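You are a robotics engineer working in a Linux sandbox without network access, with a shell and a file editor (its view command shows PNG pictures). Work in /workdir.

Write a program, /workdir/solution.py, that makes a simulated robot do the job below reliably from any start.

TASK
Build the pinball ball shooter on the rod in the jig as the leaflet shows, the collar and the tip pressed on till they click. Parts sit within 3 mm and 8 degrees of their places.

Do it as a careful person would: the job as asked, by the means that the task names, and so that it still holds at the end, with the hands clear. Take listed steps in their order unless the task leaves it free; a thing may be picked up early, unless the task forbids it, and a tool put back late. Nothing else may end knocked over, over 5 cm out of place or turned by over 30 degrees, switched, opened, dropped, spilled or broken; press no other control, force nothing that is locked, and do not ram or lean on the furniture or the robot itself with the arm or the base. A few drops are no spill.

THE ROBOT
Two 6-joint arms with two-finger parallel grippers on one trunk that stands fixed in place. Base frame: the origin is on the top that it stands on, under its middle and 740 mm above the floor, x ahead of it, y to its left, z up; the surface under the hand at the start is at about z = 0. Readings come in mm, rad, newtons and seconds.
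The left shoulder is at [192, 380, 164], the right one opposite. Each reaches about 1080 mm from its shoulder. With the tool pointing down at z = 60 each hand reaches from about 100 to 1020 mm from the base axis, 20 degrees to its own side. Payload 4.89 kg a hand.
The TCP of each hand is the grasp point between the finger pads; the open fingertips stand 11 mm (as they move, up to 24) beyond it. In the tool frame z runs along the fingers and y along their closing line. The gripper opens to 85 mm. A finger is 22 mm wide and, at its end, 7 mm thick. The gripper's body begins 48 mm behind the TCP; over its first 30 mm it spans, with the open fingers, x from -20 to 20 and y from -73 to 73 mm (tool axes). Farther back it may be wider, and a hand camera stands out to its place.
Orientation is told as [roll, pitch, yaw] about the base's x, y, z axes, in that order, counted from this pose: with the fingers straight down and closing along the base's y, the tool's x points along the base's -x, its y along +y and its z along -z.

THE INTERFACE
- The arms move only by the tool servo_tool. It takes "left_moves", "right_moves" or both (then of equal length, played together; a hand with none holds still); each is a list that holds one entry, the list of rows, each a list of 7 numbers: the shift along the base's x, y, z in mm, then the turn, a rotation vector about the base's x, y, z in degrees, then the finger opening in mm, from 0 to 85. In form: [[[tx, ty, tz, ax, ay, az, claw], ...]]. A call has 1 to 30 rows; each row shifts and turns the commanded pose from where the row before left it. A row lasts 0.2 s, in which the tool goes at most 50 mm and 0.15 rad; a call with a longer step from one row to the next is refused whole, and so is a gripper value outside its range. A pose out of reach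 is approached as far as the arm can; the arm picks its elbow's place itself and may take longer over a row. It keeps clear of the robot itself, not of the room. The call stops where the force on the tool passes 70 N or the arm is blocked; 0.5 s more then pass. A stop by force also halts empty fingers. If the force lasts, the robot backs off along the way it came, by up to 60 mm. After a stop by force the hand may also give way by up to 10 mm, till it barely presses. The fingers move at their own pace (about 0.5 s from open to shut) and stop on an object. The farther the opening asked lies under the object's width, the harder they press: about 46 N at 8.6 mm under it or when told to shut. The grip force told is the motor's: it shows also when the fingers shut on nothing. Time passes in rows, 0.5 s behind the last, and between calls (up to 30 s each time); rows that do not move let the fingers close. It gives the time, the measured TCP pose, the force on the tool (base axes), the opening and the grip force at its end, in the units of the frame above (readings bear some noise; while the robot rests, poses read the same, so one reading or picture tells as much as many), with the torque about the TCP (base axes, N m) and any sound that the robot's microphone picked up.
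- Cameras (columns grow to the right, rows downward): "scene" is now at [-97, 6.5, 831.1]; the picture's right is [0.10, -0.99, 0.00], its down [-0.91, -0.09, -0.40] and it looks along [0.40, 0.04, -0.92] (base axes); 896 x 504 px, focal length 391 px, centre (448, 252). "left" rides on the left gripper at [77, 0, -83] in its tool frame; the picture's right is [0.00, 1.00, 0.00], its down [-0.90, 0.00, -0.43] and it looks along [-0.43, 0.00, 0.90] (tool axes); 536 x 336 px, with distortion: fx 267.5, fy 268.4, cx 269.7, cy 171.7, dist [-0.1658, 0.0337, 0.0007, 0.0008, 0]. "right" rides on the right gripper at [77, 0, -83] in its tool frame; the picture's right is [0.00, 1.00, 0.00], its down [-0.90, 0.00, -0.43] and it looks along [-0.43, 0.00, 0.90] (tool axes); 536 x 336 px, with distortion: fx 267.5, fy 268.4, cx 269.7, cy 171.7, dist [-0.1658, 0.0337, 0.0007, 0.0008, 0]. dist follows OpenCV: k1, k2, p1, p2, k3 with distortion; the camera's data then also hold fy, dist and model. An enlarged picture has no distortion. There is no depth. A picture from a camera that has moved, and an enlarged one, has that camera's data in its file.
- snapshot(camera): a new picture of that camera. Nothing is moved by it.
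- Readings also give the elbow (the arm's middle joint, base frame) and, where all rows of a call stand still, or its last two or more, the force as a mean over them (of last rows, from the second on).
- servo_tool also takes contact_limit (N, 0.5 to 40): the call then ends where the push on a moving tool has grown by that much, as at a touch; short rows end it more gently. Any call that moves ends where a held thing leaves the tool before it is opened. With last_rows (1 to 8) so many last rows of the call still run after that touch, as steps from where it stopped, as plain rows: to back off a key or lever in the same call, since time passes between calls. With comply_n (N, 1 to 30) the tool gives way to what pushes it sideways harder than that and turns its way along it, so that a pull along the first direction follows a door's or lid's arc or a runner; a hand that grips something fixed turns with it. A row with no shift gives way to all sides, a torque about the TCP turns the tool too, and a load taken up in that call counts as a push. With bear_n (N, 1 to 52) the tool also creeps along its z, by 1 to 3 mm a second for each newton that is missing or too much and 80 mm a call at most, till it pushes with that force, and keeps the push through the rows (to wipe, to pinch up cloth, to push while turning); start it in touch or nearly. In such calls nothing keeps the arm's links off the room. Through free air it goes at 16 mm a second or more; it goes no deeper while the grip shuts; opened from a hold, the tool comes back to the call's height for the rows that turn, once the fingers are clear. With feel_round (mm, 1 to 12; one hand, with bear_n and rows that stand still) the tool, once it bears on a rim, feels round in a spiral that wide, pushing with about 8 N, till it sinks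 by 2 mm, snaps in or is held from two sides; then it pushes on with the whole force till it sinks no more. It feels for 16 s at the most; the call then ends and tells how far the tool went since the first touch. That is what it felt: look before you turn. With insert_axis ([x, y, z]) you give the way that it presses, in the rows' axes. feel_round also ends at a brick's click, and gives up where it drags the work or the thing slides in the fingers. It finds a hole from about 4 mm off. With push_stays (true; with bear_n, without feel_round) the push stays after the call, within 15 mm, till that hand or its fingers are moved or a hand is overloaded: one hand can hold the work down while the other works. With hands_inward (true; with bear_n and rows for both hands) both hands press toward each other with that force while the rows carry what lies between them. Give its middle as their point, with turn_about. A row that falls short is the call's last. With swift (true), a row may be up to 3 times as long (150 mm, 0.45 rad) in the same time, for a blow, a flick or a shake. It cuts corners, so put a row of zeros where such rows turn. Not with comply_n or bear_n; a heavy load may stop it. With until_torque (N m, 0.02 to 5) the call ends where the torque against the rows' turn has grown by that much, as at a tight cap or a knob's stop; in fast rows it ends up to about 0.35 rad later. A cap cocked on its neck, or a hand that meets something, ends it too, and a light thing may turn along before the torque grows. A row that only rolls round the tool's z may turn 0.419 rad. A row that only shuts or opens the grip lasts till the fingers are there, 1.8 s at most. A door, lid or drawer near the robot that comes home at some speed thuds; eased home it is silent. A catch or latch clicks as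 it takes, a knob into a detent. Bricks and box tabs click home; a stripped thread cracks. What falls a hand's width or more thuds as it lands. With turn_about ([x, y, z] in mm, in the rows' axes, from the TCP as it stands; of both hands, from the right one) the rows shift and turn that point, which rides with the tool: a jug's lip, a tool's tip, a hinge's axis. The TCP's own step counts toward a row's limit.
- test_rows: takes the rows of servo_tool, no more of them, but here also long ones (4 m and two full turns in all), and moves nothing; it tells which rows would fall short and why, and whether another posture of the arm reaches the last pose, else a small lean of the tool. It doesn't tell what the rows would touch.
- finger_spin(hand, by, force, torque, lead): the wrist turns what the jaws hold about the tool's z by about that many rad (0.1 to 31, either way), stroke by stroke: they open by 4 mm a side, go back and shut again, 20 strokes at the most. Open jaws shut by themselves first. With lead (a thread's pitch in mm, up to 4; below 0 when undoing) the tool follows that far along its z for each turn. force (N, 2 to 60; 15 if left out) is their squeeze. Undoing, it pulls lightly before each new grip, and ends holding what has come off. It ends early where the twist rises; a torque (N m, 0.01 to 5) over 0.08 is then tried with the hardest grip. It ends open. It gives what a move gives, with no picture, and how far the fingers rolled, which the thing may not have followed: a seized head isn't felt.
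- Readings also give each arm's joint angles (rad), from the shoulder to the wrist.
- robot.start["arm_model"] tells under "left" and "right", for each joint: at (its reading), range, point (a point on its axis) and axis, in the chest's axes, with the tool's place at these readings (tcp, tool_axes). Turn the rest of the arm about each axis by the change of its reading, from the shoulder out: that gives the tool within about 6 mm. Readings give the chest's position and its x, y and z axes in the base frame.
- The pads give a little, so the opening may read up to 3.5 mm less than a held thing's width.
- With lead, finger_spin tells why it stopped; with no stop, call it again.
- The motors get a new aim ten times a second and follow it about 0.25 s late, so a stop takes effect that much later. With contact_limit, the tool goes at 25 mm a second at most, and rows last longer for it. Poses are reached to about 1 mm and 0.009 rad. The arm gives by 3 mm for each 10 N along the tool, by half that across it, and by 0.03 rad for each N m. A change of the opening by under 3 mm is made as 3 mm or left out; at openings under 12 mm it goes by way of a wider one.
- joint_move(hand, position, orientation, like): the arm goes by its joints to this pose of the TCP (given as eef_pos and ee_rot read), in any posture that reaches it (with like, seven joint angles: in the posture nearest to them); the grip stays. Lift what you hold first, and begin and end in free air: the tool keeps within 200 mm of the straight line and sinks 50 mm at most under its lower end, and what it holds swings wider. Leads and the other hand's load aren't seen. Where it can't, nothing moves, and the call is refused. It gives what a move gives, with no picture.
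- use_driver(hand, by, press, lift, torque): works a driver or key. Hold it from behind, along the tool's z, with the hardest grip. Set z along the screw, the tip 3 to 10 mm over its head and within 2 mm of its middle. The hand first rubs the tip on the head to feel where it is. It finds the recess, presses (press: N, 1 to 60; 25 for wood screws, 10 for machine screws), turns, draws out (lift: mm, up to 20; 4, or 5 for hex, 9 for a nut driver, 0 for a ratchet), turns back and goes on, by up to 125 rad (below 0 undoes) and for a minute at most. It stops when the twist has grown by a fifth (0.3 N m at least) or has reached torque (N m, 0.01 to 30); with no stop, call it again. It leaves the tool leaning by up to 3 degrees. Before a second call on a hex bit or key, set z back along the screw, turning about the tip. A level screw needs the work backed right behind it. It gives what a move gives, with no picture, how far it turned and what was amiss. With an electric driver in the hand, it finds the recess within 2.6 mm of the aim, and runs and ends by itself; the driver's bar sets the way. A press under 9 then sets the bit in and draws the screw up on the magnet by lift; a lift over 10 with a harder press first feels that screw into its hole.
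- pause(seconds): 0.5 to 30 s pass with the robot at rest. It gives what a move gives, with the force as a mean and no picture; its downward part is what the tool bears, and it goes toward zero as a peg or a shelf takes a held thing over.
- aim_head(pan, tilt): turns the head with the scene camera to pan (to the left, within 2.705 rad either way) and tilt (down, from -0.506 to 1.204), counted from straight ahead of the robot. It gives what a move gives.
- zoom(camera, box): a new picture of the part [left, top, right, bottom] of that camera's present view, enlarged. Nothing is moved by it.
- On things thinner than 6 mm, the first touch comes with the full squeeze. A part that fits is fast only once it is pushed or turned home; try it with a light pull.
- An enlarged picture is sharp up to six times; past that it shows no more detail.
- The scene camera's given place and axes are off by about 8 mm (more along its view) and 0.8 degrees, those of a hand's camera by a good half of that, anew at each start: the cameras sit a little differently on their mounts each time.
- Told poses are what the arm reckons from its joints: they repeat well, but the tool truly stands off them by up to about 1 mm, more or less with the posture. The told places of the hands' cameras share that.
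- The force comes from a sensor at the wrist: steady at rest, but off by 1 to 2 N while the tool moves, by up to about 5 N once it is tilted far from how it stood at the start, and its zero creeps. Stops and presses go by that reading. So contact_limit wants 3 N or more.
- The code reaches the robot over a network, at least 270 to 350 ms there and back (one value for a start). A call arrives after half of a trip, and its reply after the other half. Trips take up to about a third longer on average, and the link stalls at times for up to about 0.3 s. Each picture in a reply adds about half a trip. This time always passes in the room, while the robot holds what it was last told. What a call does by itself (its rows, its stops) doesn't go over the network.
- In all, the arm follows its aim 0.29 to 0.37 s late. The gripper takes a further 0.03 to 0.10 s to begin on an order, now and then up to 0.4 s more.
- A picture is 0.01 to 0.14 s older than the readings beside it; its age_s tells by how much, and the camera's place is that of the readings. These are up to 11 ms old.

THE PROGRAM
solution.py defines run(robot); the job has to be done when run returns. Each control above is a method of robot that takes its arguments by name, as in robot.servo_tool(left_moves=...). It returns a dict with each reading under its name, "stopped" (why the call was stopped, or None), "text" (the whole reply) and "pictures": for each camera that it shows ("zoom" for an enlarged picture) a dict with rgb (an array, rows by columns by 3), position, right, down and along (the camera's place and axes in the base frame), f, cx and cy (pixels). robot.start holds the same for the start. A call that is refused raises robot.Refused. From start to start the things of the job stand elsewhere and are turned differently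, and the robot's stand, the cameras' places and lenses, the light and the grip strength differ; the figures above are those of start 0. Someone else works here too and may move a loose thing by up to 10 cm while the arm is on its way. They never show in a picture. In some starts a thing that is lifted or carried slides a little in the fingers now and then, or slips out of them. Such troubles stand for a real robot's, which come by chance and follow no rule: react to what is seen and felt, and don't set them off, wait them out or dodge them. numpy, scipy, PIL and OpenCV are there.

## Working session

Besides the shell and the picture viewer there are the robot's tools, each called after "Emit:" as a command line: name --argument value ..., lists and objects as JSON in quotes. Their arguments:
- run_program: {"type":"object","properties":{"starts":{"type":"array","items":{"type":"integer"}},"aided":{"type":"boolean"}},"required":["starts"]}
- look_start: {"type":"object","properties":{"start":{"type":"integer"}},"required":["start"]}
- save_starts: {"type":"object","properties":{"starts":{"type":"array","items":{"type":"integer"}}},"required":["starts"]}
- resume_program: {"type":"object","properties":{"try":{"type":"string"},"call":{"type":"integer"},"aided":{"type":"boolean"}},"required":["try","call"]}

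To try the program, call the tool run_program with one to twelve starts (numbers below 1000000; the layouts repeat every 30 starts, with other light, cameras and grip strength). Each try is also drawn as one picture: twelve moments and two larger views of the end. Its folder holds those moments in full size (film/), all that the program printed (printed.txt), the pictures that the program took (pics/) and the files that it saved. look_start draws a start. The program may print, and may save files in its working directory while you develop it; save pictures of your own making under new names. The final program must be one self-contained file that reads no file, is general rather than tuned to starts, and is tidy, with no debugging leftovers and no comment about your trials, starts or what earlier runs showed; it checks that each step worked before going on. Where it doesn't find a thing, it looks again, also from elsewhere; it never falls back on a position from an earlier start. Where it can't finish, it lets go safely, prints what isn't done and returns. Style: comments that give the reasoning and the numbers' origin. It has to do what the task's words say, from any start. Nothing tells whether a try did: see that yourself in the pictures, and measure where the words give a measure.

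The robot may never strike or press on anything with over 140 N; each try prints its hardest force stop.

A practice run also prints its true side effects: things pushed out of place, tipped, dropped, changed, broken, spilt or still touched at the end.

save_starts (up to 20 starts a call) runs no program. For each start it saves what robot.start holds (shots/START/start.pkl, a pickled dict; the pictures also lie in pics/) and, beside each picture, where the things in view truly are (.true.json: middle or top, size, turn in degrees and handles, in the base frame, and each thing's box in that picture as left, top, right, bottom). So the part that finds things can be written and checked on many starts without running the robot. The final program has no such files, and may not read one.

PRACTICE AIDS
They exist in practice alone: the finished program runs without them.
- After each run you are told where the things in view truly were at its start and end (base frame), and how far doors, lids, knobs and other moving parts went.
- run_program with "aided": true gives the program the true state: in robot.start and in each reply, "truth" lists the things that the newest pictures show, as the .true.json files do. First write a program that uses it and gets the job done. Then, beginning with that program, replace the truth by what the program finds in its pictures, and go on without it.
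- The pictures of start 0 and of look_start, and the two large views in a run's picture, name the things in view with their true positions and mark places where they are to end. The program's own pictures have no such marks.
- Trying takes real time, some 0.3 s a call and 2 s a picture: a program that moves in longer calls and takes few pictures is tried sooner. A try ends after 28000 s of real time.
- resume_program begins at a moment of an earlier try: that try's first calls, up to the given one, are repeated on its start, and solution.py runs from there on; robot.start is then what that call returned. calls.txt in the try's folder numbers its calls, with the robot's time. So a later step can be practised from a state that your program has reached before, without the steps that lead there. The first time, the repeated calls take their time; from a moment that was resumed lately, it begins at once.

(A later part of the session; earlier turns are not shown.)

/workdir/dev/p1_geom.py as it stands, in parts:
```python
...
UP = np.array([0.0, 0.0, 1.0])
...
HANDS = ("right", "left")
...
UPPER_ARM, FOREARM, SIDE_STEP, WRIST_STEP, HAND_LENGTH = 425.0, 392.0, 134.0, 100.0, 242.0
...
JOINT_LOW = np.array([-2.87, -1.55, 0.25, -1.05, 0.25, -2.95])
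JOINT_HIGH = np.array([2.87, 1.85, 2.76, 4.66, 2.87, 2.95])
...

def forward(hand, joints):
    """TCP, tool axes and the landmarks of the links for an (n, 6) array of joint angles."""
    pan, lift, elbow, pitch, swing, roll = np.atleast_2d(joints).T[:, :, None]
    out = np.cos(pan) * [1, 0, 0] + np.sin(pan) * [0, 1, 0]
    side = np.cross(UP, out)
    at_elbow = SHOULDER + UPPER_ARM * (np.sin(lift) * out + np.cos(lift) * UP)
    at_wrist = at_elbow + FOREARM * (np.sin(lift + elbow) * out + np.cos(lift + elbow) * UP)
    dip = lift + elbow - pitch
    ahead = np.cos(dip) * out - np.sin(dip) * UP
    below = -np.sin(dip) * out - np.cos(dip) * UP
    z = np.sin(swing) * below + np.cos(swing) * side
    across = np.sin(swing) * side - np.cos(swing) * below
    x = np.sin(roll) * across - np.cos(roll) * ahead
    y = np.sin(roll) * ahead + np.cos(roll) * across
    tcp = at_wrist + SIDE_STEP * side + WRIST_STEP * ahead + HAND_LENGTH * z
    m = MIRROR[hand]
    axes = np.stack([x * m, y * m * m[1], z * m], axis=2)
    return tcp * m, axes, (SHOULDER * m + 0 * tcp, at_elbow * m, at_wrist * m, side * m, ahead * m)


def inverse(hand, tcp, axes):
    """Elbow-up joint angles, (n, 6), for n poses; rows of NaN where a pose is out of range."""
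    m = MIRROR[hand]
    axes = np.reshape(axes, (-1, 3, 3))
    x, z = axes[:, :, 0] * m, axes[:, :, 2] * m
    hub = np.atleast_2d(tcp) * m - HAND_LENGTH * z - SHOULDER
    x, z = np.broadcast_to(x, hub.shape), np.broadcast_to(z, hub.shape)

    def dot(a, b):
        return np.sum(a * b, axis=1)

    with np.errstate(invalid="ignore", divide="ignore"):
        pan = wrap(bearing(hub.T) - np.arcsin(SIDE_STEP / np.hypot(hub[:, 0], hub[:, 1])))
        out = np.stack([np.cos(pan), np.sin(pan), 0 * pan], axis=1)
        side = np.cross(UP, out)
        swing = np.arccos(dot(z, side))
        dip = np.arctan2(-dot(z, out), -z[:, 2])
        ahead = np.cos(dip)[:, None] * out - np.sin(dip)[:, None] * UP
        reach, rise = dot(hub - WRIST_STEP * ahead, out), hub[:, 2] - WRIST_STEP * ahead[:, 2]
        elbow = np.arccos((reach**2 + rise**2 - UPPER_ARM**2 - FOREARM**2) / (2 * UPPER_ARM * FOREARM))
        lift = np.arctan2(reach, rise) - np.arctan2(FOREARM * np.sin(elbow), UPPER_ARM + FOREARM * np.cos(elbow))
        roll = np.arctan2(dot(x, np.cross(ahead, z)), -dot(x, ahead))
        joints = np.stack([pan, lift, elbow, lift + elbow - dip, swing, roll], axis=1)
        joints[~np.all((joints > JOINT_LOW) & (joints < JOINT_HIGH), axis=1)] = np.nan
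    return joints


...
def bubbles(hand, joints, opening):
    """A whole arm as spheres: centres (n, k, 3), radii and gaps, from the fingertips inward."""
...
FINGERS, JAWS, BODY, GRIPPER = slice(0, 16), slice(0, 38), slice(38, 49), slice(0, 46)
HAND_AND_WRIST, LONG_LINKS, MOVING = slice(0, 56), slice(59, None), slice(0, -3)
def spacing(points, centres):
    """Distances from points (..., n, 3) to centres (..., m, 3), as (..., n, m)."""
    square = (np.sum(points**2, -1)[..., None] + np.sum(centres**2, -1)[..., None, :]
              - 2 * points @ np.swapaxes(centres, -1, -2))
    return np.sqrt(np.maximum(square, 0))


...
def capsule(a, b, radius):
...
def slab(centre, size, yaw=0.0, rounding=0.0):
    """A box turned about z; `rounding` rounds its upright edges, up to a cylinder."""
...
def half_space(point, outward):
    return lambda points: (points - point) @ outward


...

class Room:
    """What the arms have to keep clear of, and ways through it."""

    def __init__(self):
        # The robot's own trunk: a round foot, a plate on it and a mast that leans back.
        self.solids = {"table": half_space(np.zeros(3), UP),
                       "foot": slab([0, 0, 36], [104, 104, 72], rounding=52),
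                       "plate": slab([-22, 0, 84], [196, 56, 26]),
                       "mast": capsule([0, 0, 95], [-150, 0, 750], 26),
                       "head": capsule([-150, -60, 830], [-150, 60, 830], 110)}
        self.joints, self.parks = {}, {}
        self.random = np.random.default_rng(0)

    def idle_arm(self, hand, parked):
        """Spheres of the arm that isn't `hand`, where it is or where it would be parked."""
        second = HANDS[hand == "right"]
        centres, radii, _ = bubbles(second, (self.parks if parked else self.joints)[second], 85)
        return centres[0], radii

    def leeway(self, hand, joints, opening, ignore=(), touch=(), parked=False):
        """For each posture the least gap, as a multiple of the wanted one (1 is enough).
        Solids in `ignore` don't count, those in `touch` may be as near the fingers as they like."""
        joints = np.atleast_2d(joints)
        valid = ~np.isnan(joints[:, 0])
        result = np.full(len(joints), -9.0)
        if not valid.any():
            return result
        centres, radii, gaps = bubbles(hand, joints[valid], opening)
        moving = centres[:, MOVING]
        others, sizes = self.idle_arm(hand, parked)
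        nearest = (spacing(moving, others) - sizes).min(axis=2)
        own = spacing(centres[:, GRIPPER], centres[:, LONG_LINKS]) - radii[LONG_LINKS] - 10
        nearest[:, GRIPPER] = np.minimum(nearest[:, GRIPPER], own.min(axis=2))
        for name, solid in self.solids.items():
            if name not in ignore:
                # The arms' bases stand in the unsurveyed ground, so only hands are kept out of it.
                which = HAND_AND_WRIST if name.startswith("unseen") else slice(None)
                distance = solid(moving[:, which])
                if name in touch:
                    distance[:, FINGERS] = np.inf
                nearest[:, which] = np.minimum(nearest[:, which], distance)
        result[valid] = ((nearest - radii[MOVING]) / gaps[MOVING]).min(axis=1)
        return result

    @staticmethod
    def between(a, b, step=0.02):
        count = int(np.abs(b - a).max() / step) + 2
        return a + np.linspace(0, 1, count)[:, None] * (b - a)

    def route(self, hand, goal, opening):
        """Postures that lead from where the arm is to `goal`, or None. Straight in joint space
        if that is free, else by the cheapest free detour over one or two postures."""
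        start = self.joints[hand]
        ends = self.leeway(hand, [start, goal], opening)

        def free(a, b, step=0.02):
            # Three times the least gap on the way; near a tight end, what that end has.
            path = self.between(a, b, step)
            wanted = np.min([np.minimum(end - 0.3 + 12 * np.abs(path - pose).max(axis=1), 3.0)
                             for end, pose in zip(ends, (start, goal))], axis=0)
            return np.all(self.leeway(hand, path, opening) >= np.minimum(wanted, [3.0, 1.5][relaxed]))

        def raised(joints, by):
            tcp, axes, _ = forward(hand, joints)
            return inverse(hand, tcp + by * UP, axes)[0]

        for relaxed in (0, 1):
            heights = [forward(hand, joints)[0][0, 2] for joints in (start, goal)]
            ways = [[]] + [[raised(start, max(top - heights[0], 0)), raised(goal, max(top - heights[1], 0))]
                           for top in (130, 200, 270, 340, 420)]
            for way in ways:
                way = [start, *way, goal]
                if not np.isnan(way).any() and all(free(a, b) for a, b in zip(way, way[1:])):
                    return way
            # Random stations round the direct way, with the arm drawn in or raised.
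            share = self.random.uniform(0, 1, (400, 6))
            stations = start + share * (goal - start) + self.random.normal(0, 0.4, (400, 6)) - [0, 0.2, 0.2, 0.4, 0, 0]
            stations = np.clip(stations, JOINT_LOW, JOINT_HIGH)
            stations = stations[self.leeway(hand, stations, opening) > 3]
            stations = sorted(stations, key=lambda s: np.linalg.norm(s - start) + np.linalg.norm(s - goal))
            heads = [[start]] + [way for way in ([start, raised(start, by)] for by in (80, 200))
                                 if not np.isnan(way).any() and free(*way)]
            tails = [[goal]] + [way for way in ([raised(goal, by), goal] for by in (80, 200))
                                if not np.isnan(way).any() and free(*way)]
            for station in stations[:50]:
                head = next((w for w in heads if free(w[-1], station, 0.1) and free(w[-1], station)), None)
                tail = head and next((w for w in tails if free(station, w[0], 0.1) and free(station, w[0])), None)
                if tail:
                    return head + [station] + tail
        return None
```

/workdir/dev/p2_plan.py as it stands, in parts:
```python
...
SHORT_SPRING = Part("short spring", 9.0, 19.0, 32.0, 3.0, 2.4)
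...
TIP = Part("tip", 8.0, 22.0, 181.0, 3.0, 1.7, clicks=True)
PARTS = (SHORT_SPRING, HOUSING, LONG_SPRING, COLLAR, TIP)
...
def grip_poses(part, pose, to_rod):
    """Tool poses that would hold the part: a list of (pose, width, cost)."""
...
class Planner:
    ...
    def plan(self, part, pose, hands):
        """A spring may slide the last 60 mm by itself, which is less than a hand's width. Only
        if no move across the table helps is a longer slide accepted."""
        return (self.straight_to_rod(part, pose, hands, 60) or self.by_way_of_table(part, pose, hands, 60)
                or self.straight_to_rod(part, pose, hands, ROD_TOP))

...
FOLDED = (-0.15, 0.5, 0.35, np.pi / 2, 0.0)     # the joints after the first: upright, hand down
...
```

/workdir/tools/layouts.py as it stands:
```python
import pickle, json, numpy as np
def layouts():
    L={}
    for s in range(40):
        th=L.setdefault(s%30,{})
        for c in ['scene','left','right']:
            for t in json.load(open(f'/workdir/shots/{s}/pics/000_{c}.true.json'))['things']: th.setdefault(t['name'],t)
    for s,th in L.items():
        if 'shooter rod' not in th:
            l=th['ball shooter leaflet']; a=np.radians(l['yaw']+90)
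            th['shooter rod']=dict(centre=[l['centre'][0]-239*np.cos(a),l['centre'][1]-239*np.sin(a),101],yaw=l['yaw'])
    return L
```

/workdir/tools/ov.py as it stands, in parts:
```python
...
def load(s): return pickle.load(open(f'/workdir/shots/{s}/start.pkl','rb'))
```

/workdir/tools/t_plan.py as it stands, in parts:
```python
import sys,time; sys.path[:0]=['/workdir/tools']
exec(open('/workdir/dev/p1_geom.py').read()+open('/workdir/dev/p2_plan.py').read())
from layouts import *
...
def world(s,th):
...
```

View /workdir/view/a.png

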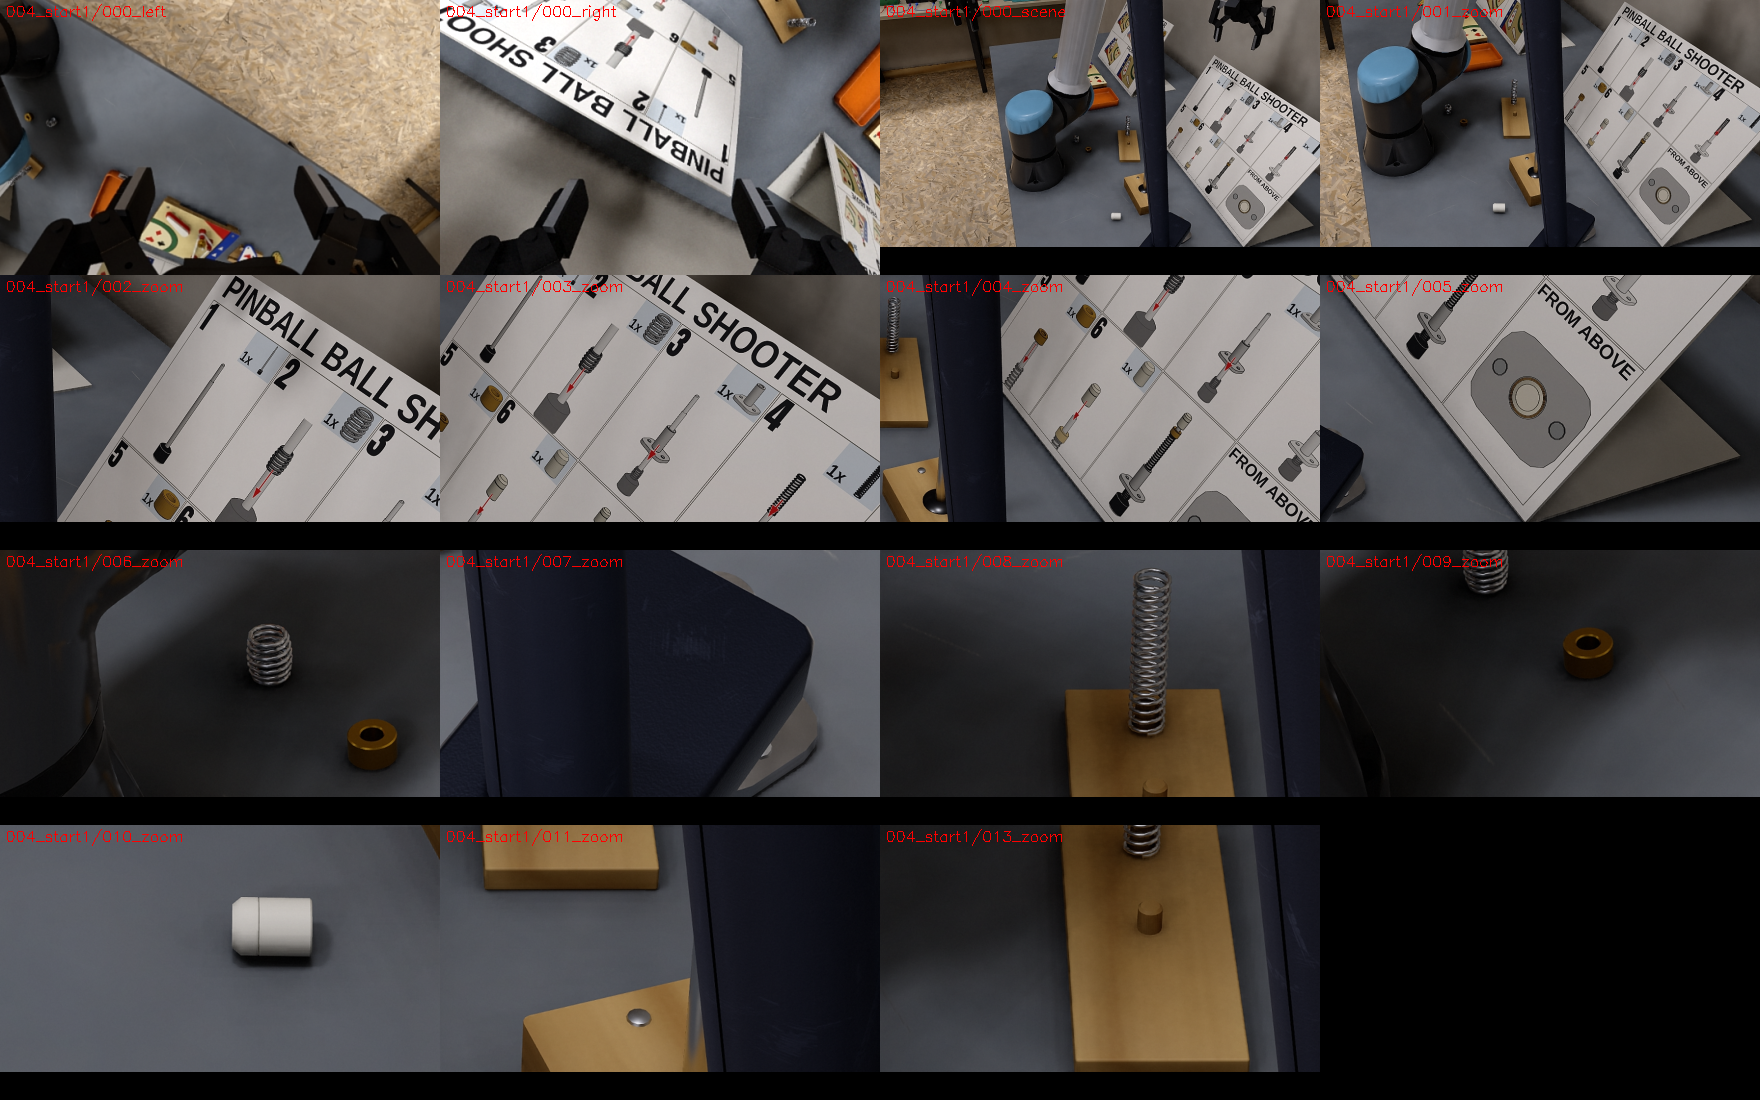

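View /workdir/view/b.png

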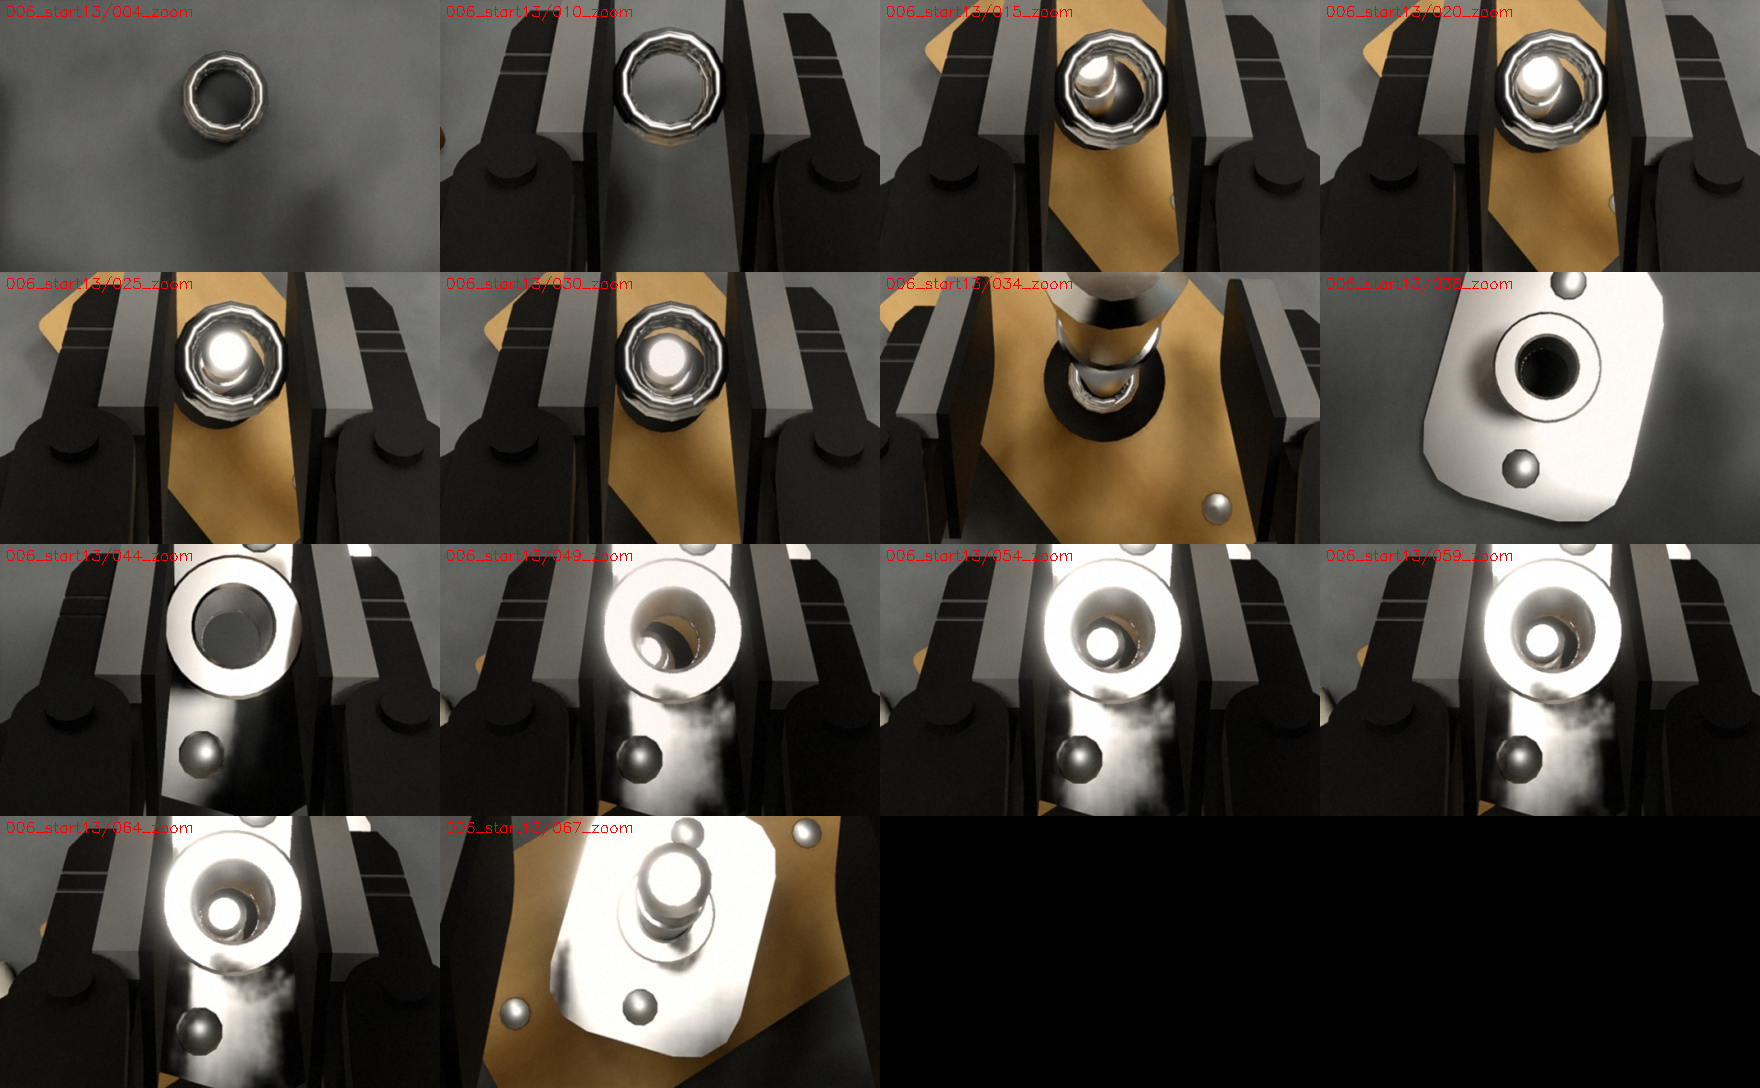

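```bash
cd /workdir; python3 - <<'EOF'
s=open('dev/p1_geom.py').read()
i=s.index('class Room:')
s=s[:i]+'''class Room:
    """What the arms have to keep clear of, and ways through it."""

    def __init__(self):
        # The robot's own trunk: a round foot, a plate on it and a mast that leans back.
        self.solids = {"table": half_space(np.zeros(3), UP),
                       "foot": slab([0, 0, 36], [104, 104, 72], rounding=52),
                       "plate": slab([-22, 0, 84], [196, 56, 26]),
                       "mast": capsule([0, 0, 95], [-150, 0, 750], 26),
                       "head": capsule([-150, -60, 830], [-150, 60, 830], 110)}
        self.joints, self.parks = {}, {}
        self.random = np.random.default_rng(0)

    def idle_arm(self, hand, parked=False):
        """Spheres of the arm that isn't `hand`, where it is or where it would be parked."""
        centres, radii, _ = bubbles(other(hand), (self.parks if parked else self.joints)[other(hand)], 85)
        return centres[0], radii

    def clearances(self, hand, joints, opening, ignore=(), touch=(), parked=False):
        """The free distance round each moving sphere in each posture, and the gaps to keep.
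        Solids in `ignore` don't count, those in `touch` may be as near the fingers as they like."""
        joints = np.atleast_2d(joints)
        valid = usable(joints)
        centres, radii, gaps = bubbles(hand, joints[valid], opening)
        moving = centres[:, MOVING]
        others, sizes = self.idle_arm(hand, parked)
        nearest = (spacing(moving, others) - sizes).min(axis=2)
        own = spacing(centres[:, GRIPPER], centres[:, LONG_LINKS]) - radii[LONG_LINKS] - 10
        nearest[:, GRIPPER] = np.minimum(nearest[:, GRIPPER], own.min(axis=2))
        for name, solid in self.solids.items():
            if name not in ignore:
                # The arms' bases stand in the unsurveyed ground, so only hands are kept out of it.
                which = HAND_AND_WRIST if name.startswith("unseen") else slice(None)
                distance = solid(moving[:, which])
                if name in touch:
                    distance[:, FINGERS] = np.inf
                nearest[:, which] = np.minimum(nearest[:, which], distance)
        result = np.full((len(joints), moving.shape[1]), -999.0)
        result[valid] = nearest - radii[MOVING]
        return result, gaps[MOVING]

    def leeway(self, *arguments, **options):
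        """For each posture the least clearance, as a multiple of the gap to keep: 1 is enough."""
        clearances, gaps = self.clearances(*arguments, **options)
        return (clearances / gaps).min(axis=1)

    def in_sight(self, hand, eyes, points, ignore=()):
        """Whether the straight lines from points to eyes pass all solids and the idle arm."""
        eyes, points = np.broadcast_arrays(np.atleast_2d(eyes), np.atleast_2d(points))
        samples = points[:, None] + np.linspace(0, 1, 36)[:, None] ** 1.5 * (eyes - points)[:, None]
        centres, radii = self.idle_arm(hand)
        clear = (spacing(samples, centres[BODY.start:]) - radii[BODY.start:]).min(axis=(1, 2)) > 0
        for name, solid in self.solids.items():
            if name not in ("table", "block", "rod", *ignore) and not name.startswith("unseen"):
                clear &= solid(samples).min(axis=1) > 1
        return clear

    @staticmethod
    def between(a, b, step=0.02):
        count = int(np.abs(b - a).max() / step) + 2
        return a + np.linspace(0, 1, count)[:, None] * (b - a)

    def route(self, hand, goal, opening, load=0.0):
        """Postures that lead from where the arm is to `goal`, or None: straight in joint space if
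        that is free, else by a detour. A held part stands out from the fingertips by `load`."""
        start = self.joints[hand]
        ends, gaps = self.clearances(hand, [start, goal], opening)

        def free(a, b, step=0.02):
            # Near a tight end a sphere may be as close to things as it is at that end.
            path = self.between(a, b, step)
            allowed = np.min([end - 1.5 + 100 * np.abs(path - pose).max(axis=1, keepdims=True)
                              for end, pose in zip(ends, (start, goal))], axis=0)
            return np.all(self.clearances(hand, path, opening)[0] >= np.minimum(allowed, wanted))

        def raised(joints, by):
            tcp, axes, _ = forward(hand, joints)
            return inverse(hand, tcp + by * UP, axes)[0]

        # In transit the lagging arm cuts corners, so it keeps 35 mm, or 18 if there's no such way.
        for berth in (35.0, 18.0):
            wanted = np.full(len(gaps), berth)
            wanted[FINGERS] += load
            heights = [forward(hand, joints)[0][0, 2] for joints in (start, goal)]
            ways = [[]] + [[raised(start, max(top - heights[0], 0)), raised(goal, max(top - heights[1], 0))]
                           for top in (130, 200, 270, 340, 420)]
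            for way in ways:
                way = [start, *way, goal]
                if not np.isnan(way).any() and all(free(a, b) for a, b in zip(way, way[1:])):
                    return way
            # Random stations round the direct way, with the arm drawn in or raised.
            stations = start + self.random.uniform(0, 1, (600, 6)) * (goal - start)
            stations += self.random.normal([0, -0.2, -0.2, -0.4, 0, 0], 0.4, (600, 6))
            stations = stations[np.all(self.clearances(hand, stations, opening)[0] > wanted, axis=1)]
            stations = sorted(stations, key=lambda s: np.linalg.norm(s - start) + np.linalg.norm(s - goal))
            heads = [[start]] + [way for way in ([start, raised(start, by)] for by in (80, 200))
                                 if not np.isnan(way).any() and free(*way)]
            tails = [[goal]] + [way for way in ([raised(goal, by), goal] for by in (80, 200))
                                if not np.isnan(way).any() and free(*way)]
            for station in stations[:60]:
                head = next((w for w in heads if free(w[-1], station, 0.1) and free(w[-1], station)), None)
                tail = head and next((w for w in tails if free(station, w[0], 0.1) and free(station, w[0])), None)
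                if tail:
                    return head + [station] + tail
        return None
'''
s=s.replace('''def forward(hand, joints):''','''def other(hand):
    return HANDS[hand == "right"]


def usable(joints):
    """Which postures are in range, with the wrist well out from the base's axis. Over that axis
    the smallest step of the tool would swing the whole arm round."""
    _, lift, elbow, pitch, _, _ = joints.T
    out = UPPER_ARM * np.sin(lift) + FOREARM * np.sin(lift + elbow) + WRIST_STEP * np.cos(lift + elbow - pitch)
    return np.all((joints > JOINT_LOW) & (joints < JOINT_HIGH), axis=1) & (out > 70)


def forward(hand, joints):''')
s=s.replace('''        joints[~np.all((joints > JOINT_LOW) & (joints < JOINT_HIGH), axis=1)] = np.nan
''','''        joints[~usable(joints)] = np.nan
''')
open('dev/p1_geom.py','w').write(s)
EOF
cat > tools/t_start.py <<'EOF'
exec(open('/workdir/tools/t_plan.py').read().split("if __name__")[0])
for s in range(40):
    d=pickle.load(open(f'/workdir/shots/{s}/start.pkl','rb'))
    print(s,[ (np.delete(d[h+'_joint angles'],2), bool(usable(np.delete(d[h+'_joint angles'],2)[None])[0])) for h in HANDS])
EOF
python3 tools/t_start.py | sed 's/array//g' | head -40
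```

```text
0 [(([0.68, 0.34, 1.22, 1.56, 1.57, 0.68]), True), (([-1.28, -0.17,  1.77,  1.59,  1.57, -1.28]), True)]
1 [(([0.68, 0.34, 1.19, 1.53, 1.57, 0.68]), True), (([-1.65, -0.28,  1.88,  1.59,  1.57, -1.65]), True)]
2 [(([0.69, 0.35, 1.23, 1.58, 1.57, 0.69]), True), (([-1.31, -0.22,  1.67,  1.45,  1.57, -1.31]), True)]
3 [(([0.74, 0.17, 1.41, 1.58, 1.57, 0.74]), True), (([-0.61, -0.25,  1.89,  1.64,  1.57, -0.61]), True)]
4 [(([0.68, 0.09, 1.4 , 1.49, 1.57, 0.67]), True), (([-0.47, -0.26,  1.86,  1.6 ,  1.57, -0.48]), True)]
5 [(([-1.54,  0.04,  1.68,  1.71,  1.57, -1.54]), True), (([0.73, 0.15, 1.53, 1.68, 1.57, 0.73]), True)]
6 [(([0.73, 0.16, 1.53, 1.69, 1.57, 0.73]), True), (([-1.24, -0.17,  1.8 ,  1.63,  1.57, -1.24]), True)]
7 [(([0.53, 0.16, 1.28, 1.45, 1.57, 0.53]), True), (([-0.34, -0.12,  1.72,  1.6 ,  1.57, -0.34]), True)]
8 [(([0.74, 0.16, 1.47, 1.63, 1.57, 0.74]), True), (([-0.05, -0.76,  2.07,  1.31,  1.57, -0.05]), True)]
9 [(([0.64, 0.29, 1.37, 1.66, 1.57, 0.64]), True), (([-1.35, -0.28,  1.83,  1.54,  1.57, -1.35]), True)]
10 [(([0.54, 0.17, 1.5 , 1.68, 1.57, 0.54]), True), (([-0.3 , -0.16,  1.82,  1.66,  1.57, -0.3 ]), True)]
11 [(([0.01, 0.25, 1.41, 1.66, 1.57, 0.01]), True), (([ 0.3 , -0.39,  2.  ,  1.61,  1.57,  0.3 ]), True)]
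12 [(([0.73, 0.15, 1.4 , 1.55, 1.57, 0.73]), True), (([-0.65, -0.08,  1.65,  1.57,  1.57, -0.65]), True)]
13 [(([0.53, 0.4 , 1.18, 1.58, 1.57, 0.53]), True), (([-0.4 , -0.49,  2.03,  1.54,  1.57, -0.4 ]), True)]
14 [(([0.7 , 0.11, 1.5 , 1.61, 1.57, 0.7 ]), True), (([-0.8 , -0.11,  1.59,  1.48,  1.57, -0.8 ]), True)]
15 [(([0.61, 0.26, 1.38, 1.64, 1.57, 0.61]), True), (([-0.83, -0.22,  1.84,  1.61,  1.57, -0.84]), True)]
16 [(([0.65, 0.07, 1.61, 1.68, 1.57, 0.65]), True), (([-0.81, -0.36,  1.81,  1.45,  1.57, -0.81]), True)]
17 [(([0.66, 0.06, 1.45, 1.51, 1.57, 0.65]), True), (([-0.52, -0.33,  1.98,  1.65,  1.57, -0.52]), True)]
18 [(([0.32, 0.16, 1.44, 1.61, 1.57, 0.32]), True), (([ 0.02, -0.15,  1.62,  1.47,  1.57,  0.01]), True)]
19 [(([0.21, 0.04, 1.58, 1.61, 1.57, 0.21]), True), (([-0.01, -0.17,  1.67,  1.5 ,  1.57, -0.01]), True)]
20 [(([0.43, 0.28, 1.28, 1.56, 1.57, 0.43]), True), (([-0.32,  0.01,  1.7 ,  1.7 ,  1.57, -0.32]), True)]
21 [(([0.33, 0.17, 1.46, 1.63, 1.57, 0.33]), True), (([-0.28, -0.23,  1.75,  1.52,  1.57, -0.28]), True)]
22 [(([0.58, 0.23, 1.21, 1.43, 1.57, 0.58]), True), (([-1.52, -0.39,  1.89,  1.5 ,  1.57, -1.52]), True)]
23 [(([0.63, 0.03, 1.46, 1.49, 1.57, 0.63]), True), (([-0.39, -0.48,  2.09,  1.61,  1.57, -0.39]), True)]
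24 [(([0.73, 0.15, 1.44, 1.59, 1.57, 0.73]), True), (([-0.47, -0.33,  2.  ,  1.67,  1.57, -0.47]), True)]
25 [(([0.53, 0.17, 1.52, 1.69, 1.57, 0.53]), True), (([ 0.  , -0.41,  1.86,  1.45,  1.57,  0.  ]), True)]
26 [(([0.66, 0.07, 1.41, 1.48, 1.57, 0.65]), True), (([-0.25, -0.61,  1.97,  1.35,  1.57, -0.25]), True)]
27 [(([0.67, 0.08, 1.44, 1.52, 1.57, 0.67]), True), (([-0.03, -0.74,  2.06,  1.32,  1.57, -0.03]), True)]
28 [(([0.69, 0.11, 1.37, 1.48, 1.57, 0.69]), True), (([-0.52, -0.25,  1.8 ,  1.55,  1.57, -0.52]), True)]
29 [(([0.58, 0.22, 1.4 , 1.62, 1.57, 0.58]), True), (([-1.27, -0.15,  1.78,  1.63,  1.57, -1.27]), True)]
30 [(([0.68, 0.34, 1.2 , 1.54, 1.57, 0.68]), True), (([-1.34, -0.27,  1.86,  1.59,  1.57, -1.34]), True)]
31 [(([0.74, 0.17, 1.41, 1.57, 1.57, 0.74]), True), (([-1.72, -0.34,  1.92,  1.58,  1.57, -1.72]), True)]
32 [(([0.75, 0.17, 1.34, 1.51, 1.57, 0.75]), True), (([-1.27, -0.14,  1.86,  1.72,  1.57, -1.27]), True)]
33 [(([0.69, 0.35, 1.23, 1.58, 1.57, 0.69]), True), (([-0.62, -0.12,  1.71,  1.59,  1.57, -0.62]), True)]
34 [(([0.72, 0.14, 1.41, 1.55, 1.57, 0.72]), True), (([-0.65, -0.19,  1.67,  1.48,  1.57, -0.65]), True)]
35 [(([-0.73, -0.51,  1.88,  1.37,  1.57, -0.73]), True), (([0.72, 0.13, 1.44, 1.57, 1.57, 0.72]), True)]
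36 [(([0.69, 0.1 , 1.48, 1.58, 1.57, 0.69]), True), (([-0.52, -0.16,  1.84,  1.68,  1.57, -0.52]), True)]
37 [(([0.4 , 0.26, 1.43, 1.69, 1.57, 0.4 ]), True), (([-0.36, -0.01,  1.49,  1.48,  1.57, -0.36]), True)]
38 [(([0.69, 0.1 , 1.48, 1.58, 1.57, 0.69]), True), (([ 0.  , -0.72,  2.09,  1.37,  1.57,  0.  ]), True)]
39 [(([0.72, 0.14, 1.33, 1.48, 1.57, 0.72]), True), (([-1.28, -0.18,  1.78,  1.6 ,  1.57, -1.28]), True)]
```

```bash
cd /workdir; cat > tools/t_tight.py <<'EOF'
exec(open('/workdir/tools/t_plan.py').read().split("if __name__")[0])
L=layouts()
for s,part in ((3,TIP),(21,SHORT_SPRING),(13,TIP)):
    room,jig,poses=world(s,L[s]); pl=Planner(room,jig); room.parks={'right':np.array([0.,*FOLDED]),'left':np.array([-2.6,*FOLDED])}
    print(s,poses[part].at)
    if part is TIP:
        for p in PARTS[:4]: room.solids.pop(p.name,None)
    for to_rod in (True,False):
        c=grip_poses(part,poses[part],to_rod)
        res=[]
        for h in HANDS:
            for t,w,_ in c:
                q=inverse(h,t.at,t.axes); cl,g=room.clearances(h,q,w+6,(part.name,),('table',),True)
                k=np.argmin(cl[0]/g); res.append((round(float((cl[0]/g)[k]),1),h,int(k),w,round(float(np.degrees(np.arcsin(t.axes[2,0]))))))
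        print(to_rod,sorted(res,reverse=True)[:6])
    print(pl.plan(part,poses[part],HANDS))
EOF
python3 tools/t_tight.py; ls shots/3/pics shots/33/pics
```

```text
3 [ 64.15 -22.37   8.  ]
True [(0.0, 'right', 20, 16.0, -24), (-2.1, 'right', 20, 16.0, -12), (-4.3, 'right', 38, 16.0, 0), (-6.3, 'right', 36, 16.0, 12), (-499.5, 'right', 0, 16.0, -36), (-499.5, 'left', 0, 16.0, 12)]
False [(0.6, 'left', 2, 16.0, 36), (0.2, 'left', 3, 22.0, 48), (0.0, 'right', 24, 16.0, 24), (0.0, 'right', 20, 16.0, -24), (0.0, 'left', 24, 16.0, 24), (-0.7, 'left', 29, 22.0, 36)]
None
21 [191. 405.   0.]
True [(-6.3, 'right', 32, 18.0, 48), (-6.3, 'right', 32, 18.0, 48), (-6.3, 'right', 32, 18.0, 48), (-6.3, 'right', 32, 18.0, 48), (-6.3, 'right', 32, 18.0, 48), (-6.3, 'right', 32, 18.0, 48)]
False [(-6.3, 'right', 32, 18.0, 45), (-6.3, 'right', 32, 18.0, 45), (-6.3, 'right', 32, 18.0, 45), (-6.3, 'right', 32, 18.0, 45), (-6.3, 'right', 32, 18.0, 45), (-6.3, 'right', 32, 18.0, 45)]
None
13 [217.2 -13.1   8. ]
True [(1.1, 'right', 5, 16.0, 12), (1.1, 'right', 4, 16.0, 0), (1.1, 'right', 4, 16.0, -12), (1.1, 'right', 4, 16.0, -24), (1.1, 'right', 4, 16.0, -36), (1.1, 'left', 5, 16.0, 12)]
False [(7.0, 'right', 77, 22.0, -24), (6.8, 'right', 44, 22.0, -12), (6.8, 'right', 2, 22.0, 36), (6.8, 'left', 68, 22.0, 48), (6.8, 'left', 2, 22.0, 36), (6.3, 'right', 52, 22.0, 48)]
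Grip(hand='left', tool=Pose(at=array([233.44,  -9.94,  28.46]), axes=array([[ 0.9 ,  0.19, -0.4 ],
       [ 0.17, -0.98, -0.08],
       [-0.41,  0.  , -0.91]])), width=16.0, opening=22.0, cost=np.float64(2.1862283485372034), goal=None)
shots/3/pics:
000_left.json
000_left.png
000_left.true.json
000_right.json
000_right.png
000_right.true.json
000_scene.json
000_scene.png
000_scene.true.json

shots/33/pics:
000_left.json
000_left.png
000_left.true.json
000_right.json
000_right.png
000_right.true.json
000_scene.json
000_scene.png
000_scene.true.json
```

```bash
cd /workdir; cut -c1-330 runs/008_start13/printed.txt | head -70; grep -h -o "stopped[^']*" runs/00[5-8]*/printed.txt | sort | uniq -c; cat runs/009_start7/pics/003_zoom.json
```

```text
slide t=162.5 [233.9, 68.5, 199.9] [0.004, 0.616, -1.216] F [0.7, -4.6, 1.6] op 17.5 35.8 []
press t=163.8 [234.0, 68.6, 197.6] [0.004, 0.616, -1.216] F [1.0, -4.6, 1.7] op 17.5 35.6 []
press t=165.0 [234.0, 68.7, 196.5] [0.004, 0.616, -1.216] F [0.8, -4.7, 1.4] op 17.5 36.0 []
press t=166.3 [234.0, 68.6, 195.5] [0.004, 0.616, -1.216] F [1.1, -4.7, 1.4] op 17.5 35.6 []
press t=167.5 [233.3, 68.8, 193.6] [0.004, 0.616, -1.216] F [1.4, -4.7, 1.4] op 17.5 36.1 []
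press t=168.7 [233.6, 68.7, 192.8] [0.004, 0.616, -1.216] F [0.8, -4.8, 4.2] op 17.5 35.9 []
press t=170.0 [234.0, 69.2, 192.7] [0.004, 0.616, -1.216] F [0.5, -5.1, 7.4] op 17.5 35.6 []
press t=171.2 [234.2, 68.7, 192.5] [0.003, 0.618, -1.217] F [0.4, -4.9, 10.4] op 17.5 35.6 []
press t=172.4 [233.9, 68.0, 192.3] [0.005, 0.618, -1.217] F [1.0, -4.4, 16.5] op 17.5 36.2 []
press t=173.7 [233.8, 68.2, 191.4] [0.005, 0.618, -1.217] F [1.3, -4.5, 18.9] op 17.1 35.7 []
press t=174.9 [234.7, 67.9, 190.0] [0.003, 0.618, -1.217] F [0.3, -4.1, 19.6] op 17.1 35.6 []
press t=176.2 [234.4, 68.4, 189.0] [0.005, 0.618, -1.217] F [0.9, -4.2, 21.0] op 17.1 35.8 []
press t=177.4 [234.1, 68.7, 187.8] [0.005, 0.62, -1.216] F [0.8, -4.2, 20.2] op 17.1 35.8 ['heard: snap']
press t=178.6 [234.0, 68.2, 186.9] [0.005, 0.62, -1.216] F [0.5, -3.6, 23.0] op 17.1 35.7 []
press t=179.9 [234.2, 68.2, 185.6] [0.005, 0.62, -1.216] F [0.5, -4.0, 24.1] op 17.1 36.1 []
{'name': 'brass shooter collar', 'centre': [232.0, 73.0, 169.0], 'size': [18.0, 18.0, 10.0], 'yaw': 65.0, 'tilt': 0, 'foot_top_z': [164.0, 174.0]}
open t=182.7 [234.2, 68.3, 185.6] [0.005, 0.62, -1.216] F [0.7, -4.3, 1.3] op 40.3 0.0 []
up t=184.4 [233.6, 68.8, 278.3] [0.0, 0.611, -1.218] F [0.5, -4.5, 1.0] op 40.3 0.1 []
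{'name': 'brass shooter collar', 'centre': [232.0, 74.0, 169.0], 'size': [18.0, 18.0, 10.0], 'yaw': 65.0, 'tilt': 0, 'foot_top_z': [164.0, 174.0]} {'name': 'long shooter spring', 'centre': [232.0, 74.0, 130.0], 'size': [14.0, 14.0, 67.0], 'yaw': -108.0, 'tilt': 0, 'foot_top_z': [96.0, 163.0]}
go left 4 32 err [0.68 0.76 0.09] None
best az 191.0 -3.3427988447473425
go right 3 27 err [ 0.5 -0.2  0.2] None
down t=204.5 [228.3, -10.4, 44.9] [0.003, -0.004, -2.95] F [-0.1, -0.5, 0.6] op 36.5 0.1 ['stops so far: 1, the hardest at 70 N', 'stopped in row 2 (right hand): the force on the tool passed its limit at 70 N (the readings are from after the stop); the commanded pose is now the measured one']
shut t=206.0 [228.4, -9.6, 45.1] [0.005, -0.002, -2.95] F [0.1, -0.1, 0.1] op 0.0 28.7 ['stops so far: 1, the hardest at 70 N']
lift t=207.4 [227.9, -10.6, 114.6] [0.003, -0.002, -2.95] F [-0.1, 0.0, -0.2] op 0.0 29.1 ['stops so far: 1, the hardest at 70 N']
{'name': 'white shooter tip', 'centre': [228.0, -11.0, 8.0], 'size': [16.0, 16.0, 22.0], 'yaw': 11.0, 'tilt': 90, 'foot_top_z': [0.0, 16.0]} grasp [227.87 -10.68  90.6 ]
best az 310.0 3.0
go right 3 35 err [0.65 0.51 0.1 ] None
probe (0, 2.5) t=220.2 [242.8, 62.8, 206.9] [-2.415, 1.566, 2.998] F [-1.4, 0.3, 0.0] op 0.0 26.0 ['stops so far: 1, the hardest at 70 N', "stopped in row 5 (right hand): the force on the tool changed by as much as was asked; the commanded pose now lies on the row's line, as far along as the tool got"]
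    grasp [ -0.48   2.18 206.96] [ -4. -85.   8.] 90 [0.0, 16.0]
probe (0, 1.7) t=225.0 [242.8, 61.8, 206.9] [0.709, 1.567, -0.161] F [-1.2, 0.5, -0.1] op 0.0 26.2 ['stops so far: 1, the hardest at 70 N', "stopped in row 5 (right hand): the force on the tool changed by as much as was asked; the commanded pose now lies on the row's line, as far along as the tool got"]
    grasp [ -0.48   1.18 206.85] [ -4. -85.   8.] 90 [0.0, 16.0]
probe (0, 0) t=229.8 [243.3, 60.6, 206.9] [-2.377, 1.567, 3.031] F [-1.4, 0.6, -0.4] op 0.0 25.9 ['stops so far: 1, the hardest at 70 N', "stopped in row 5 (right hand): the force on the tool changed by as much as was asked; the commanded pose now lies on the row's line, as far along as the tool got"]
    grasp [  0.09   0.03 206.95] [ -4. -85.   8.] 90 [0.0, 16.0]
press t=231.5 [243.4, 60.6, 206.9] [-2.882, 1.567, 2.526] F [-1.3, 0.4, 3.7] op 0.0 25.6 ['stops so far: 1, the hardest at 70 N']
press t=232.7 [243.3, 60.6, 206.7] [-2.955, 1.562, 2.454] F [-1.3, 0.4, 13.2] op 0.0 25.8 ['stops so far: 1, the hardest at 70 N']
press t=234.0 [243.2, 60.5, 206.6] [-3.053, 1.558, 2.354] F [-1.3, 0.6, 18.4] op 0.0 25.5 ['stops so far: 1, the hardest at 70 N']
press t=235.3 [243.3, 60.5, 206.5] [-3.095, 1.555, 2.314] F [-1.5, 0.5, 28.1] op 0.0 26.0 ['stops so far: 1, the hardest at 70 N']
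press t=236.5 [243.2, 60.4, 206.4] [-3.105, 1.551, 2.304] F [-1.5, 0.6, 32.8] op 0.0 26.6 ['stops so far: 1, the hardest at 70 N']
press t=237.8 [243.5, 60.5, 206.3] [3.121, 1.548, 2.246] F [-0.7, 1.3, 41.7] op 0.0 25.9 ['stops so far: 1, the hardest at 70 N']
press t=239.0 [243.5, 60.5, 206.3] [3.126, 1.546, 2.249] F [-1.6, 0.9, 46.4] op 0.0 25.7 ['stops so far: 1, the hardest at 70 N']
{'name': 'white shooter tip', 'centre': [228.0, -11.0, 8.0], 'size': [16.0, 16.0, 22.0], 'yaw': 11.0, 'tilt': 90, 'foot_top_z': [0.0, 16.0]}
open t=241.8 [243.9, 60.6, 206.5] [3.127, 1.546, 2.253] F [-1.1, 0.1, -1.2] op 39.9 0.0 ['stops so far: 1, the hardest at 70 N']
up t=243.2 [242.9, 60.9, 256.6] [-0.93, 1.569, -1.805] F [-1.1, 0.2, -1.5] op 39.9 0.1 ['stops so far: 1, the hardest at 70 N']
{'name': 'white shooter tip', 'centre': [228.0, -11.0, 8.0], 'size': [16.0, 16.0, 22.0], 'yaw': 11.0, 'tilt': 90, 'foot_top_z': [0.0, 16.0]} {'name': 'brass shooter collar', 'centre': [232.0, 74.0, 169.0], 'size': [18.0, 18.0, 10.0], 'yaw': 65.0, 'tilt': 0, 'foot_top_z': [164.0, 174.0]}
      4 stopped
      1 stopped in row 2 (right hand): the force on the tool passed its limit at 70 N (the readings are from after the stop); the commanded pose is now the measured one
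      1 stopped in row 20 (left hand): the force on the tool changed by as much as was asked; the commanded pose now lies on the row
      4 stopped in row 5 (left hand): the force on the tool changed by as much as was asked; the commanded pose now lies on the row
      6 stopped in row 5 (right hand): the force on the tool changed by as much as was asked; the commanded pose now lies on the row
{"position": [126.7, -790.7, 470.7], "right": [0.9996, -0.0293, 0.0], "down": [-0.0103, -0.3527, -0.9357], "along": [0.0274, 0.9353, -0.3529], "f": 2565.8, "cx": -383.6, "cy": 510.3, "age_s": 0.064}
```

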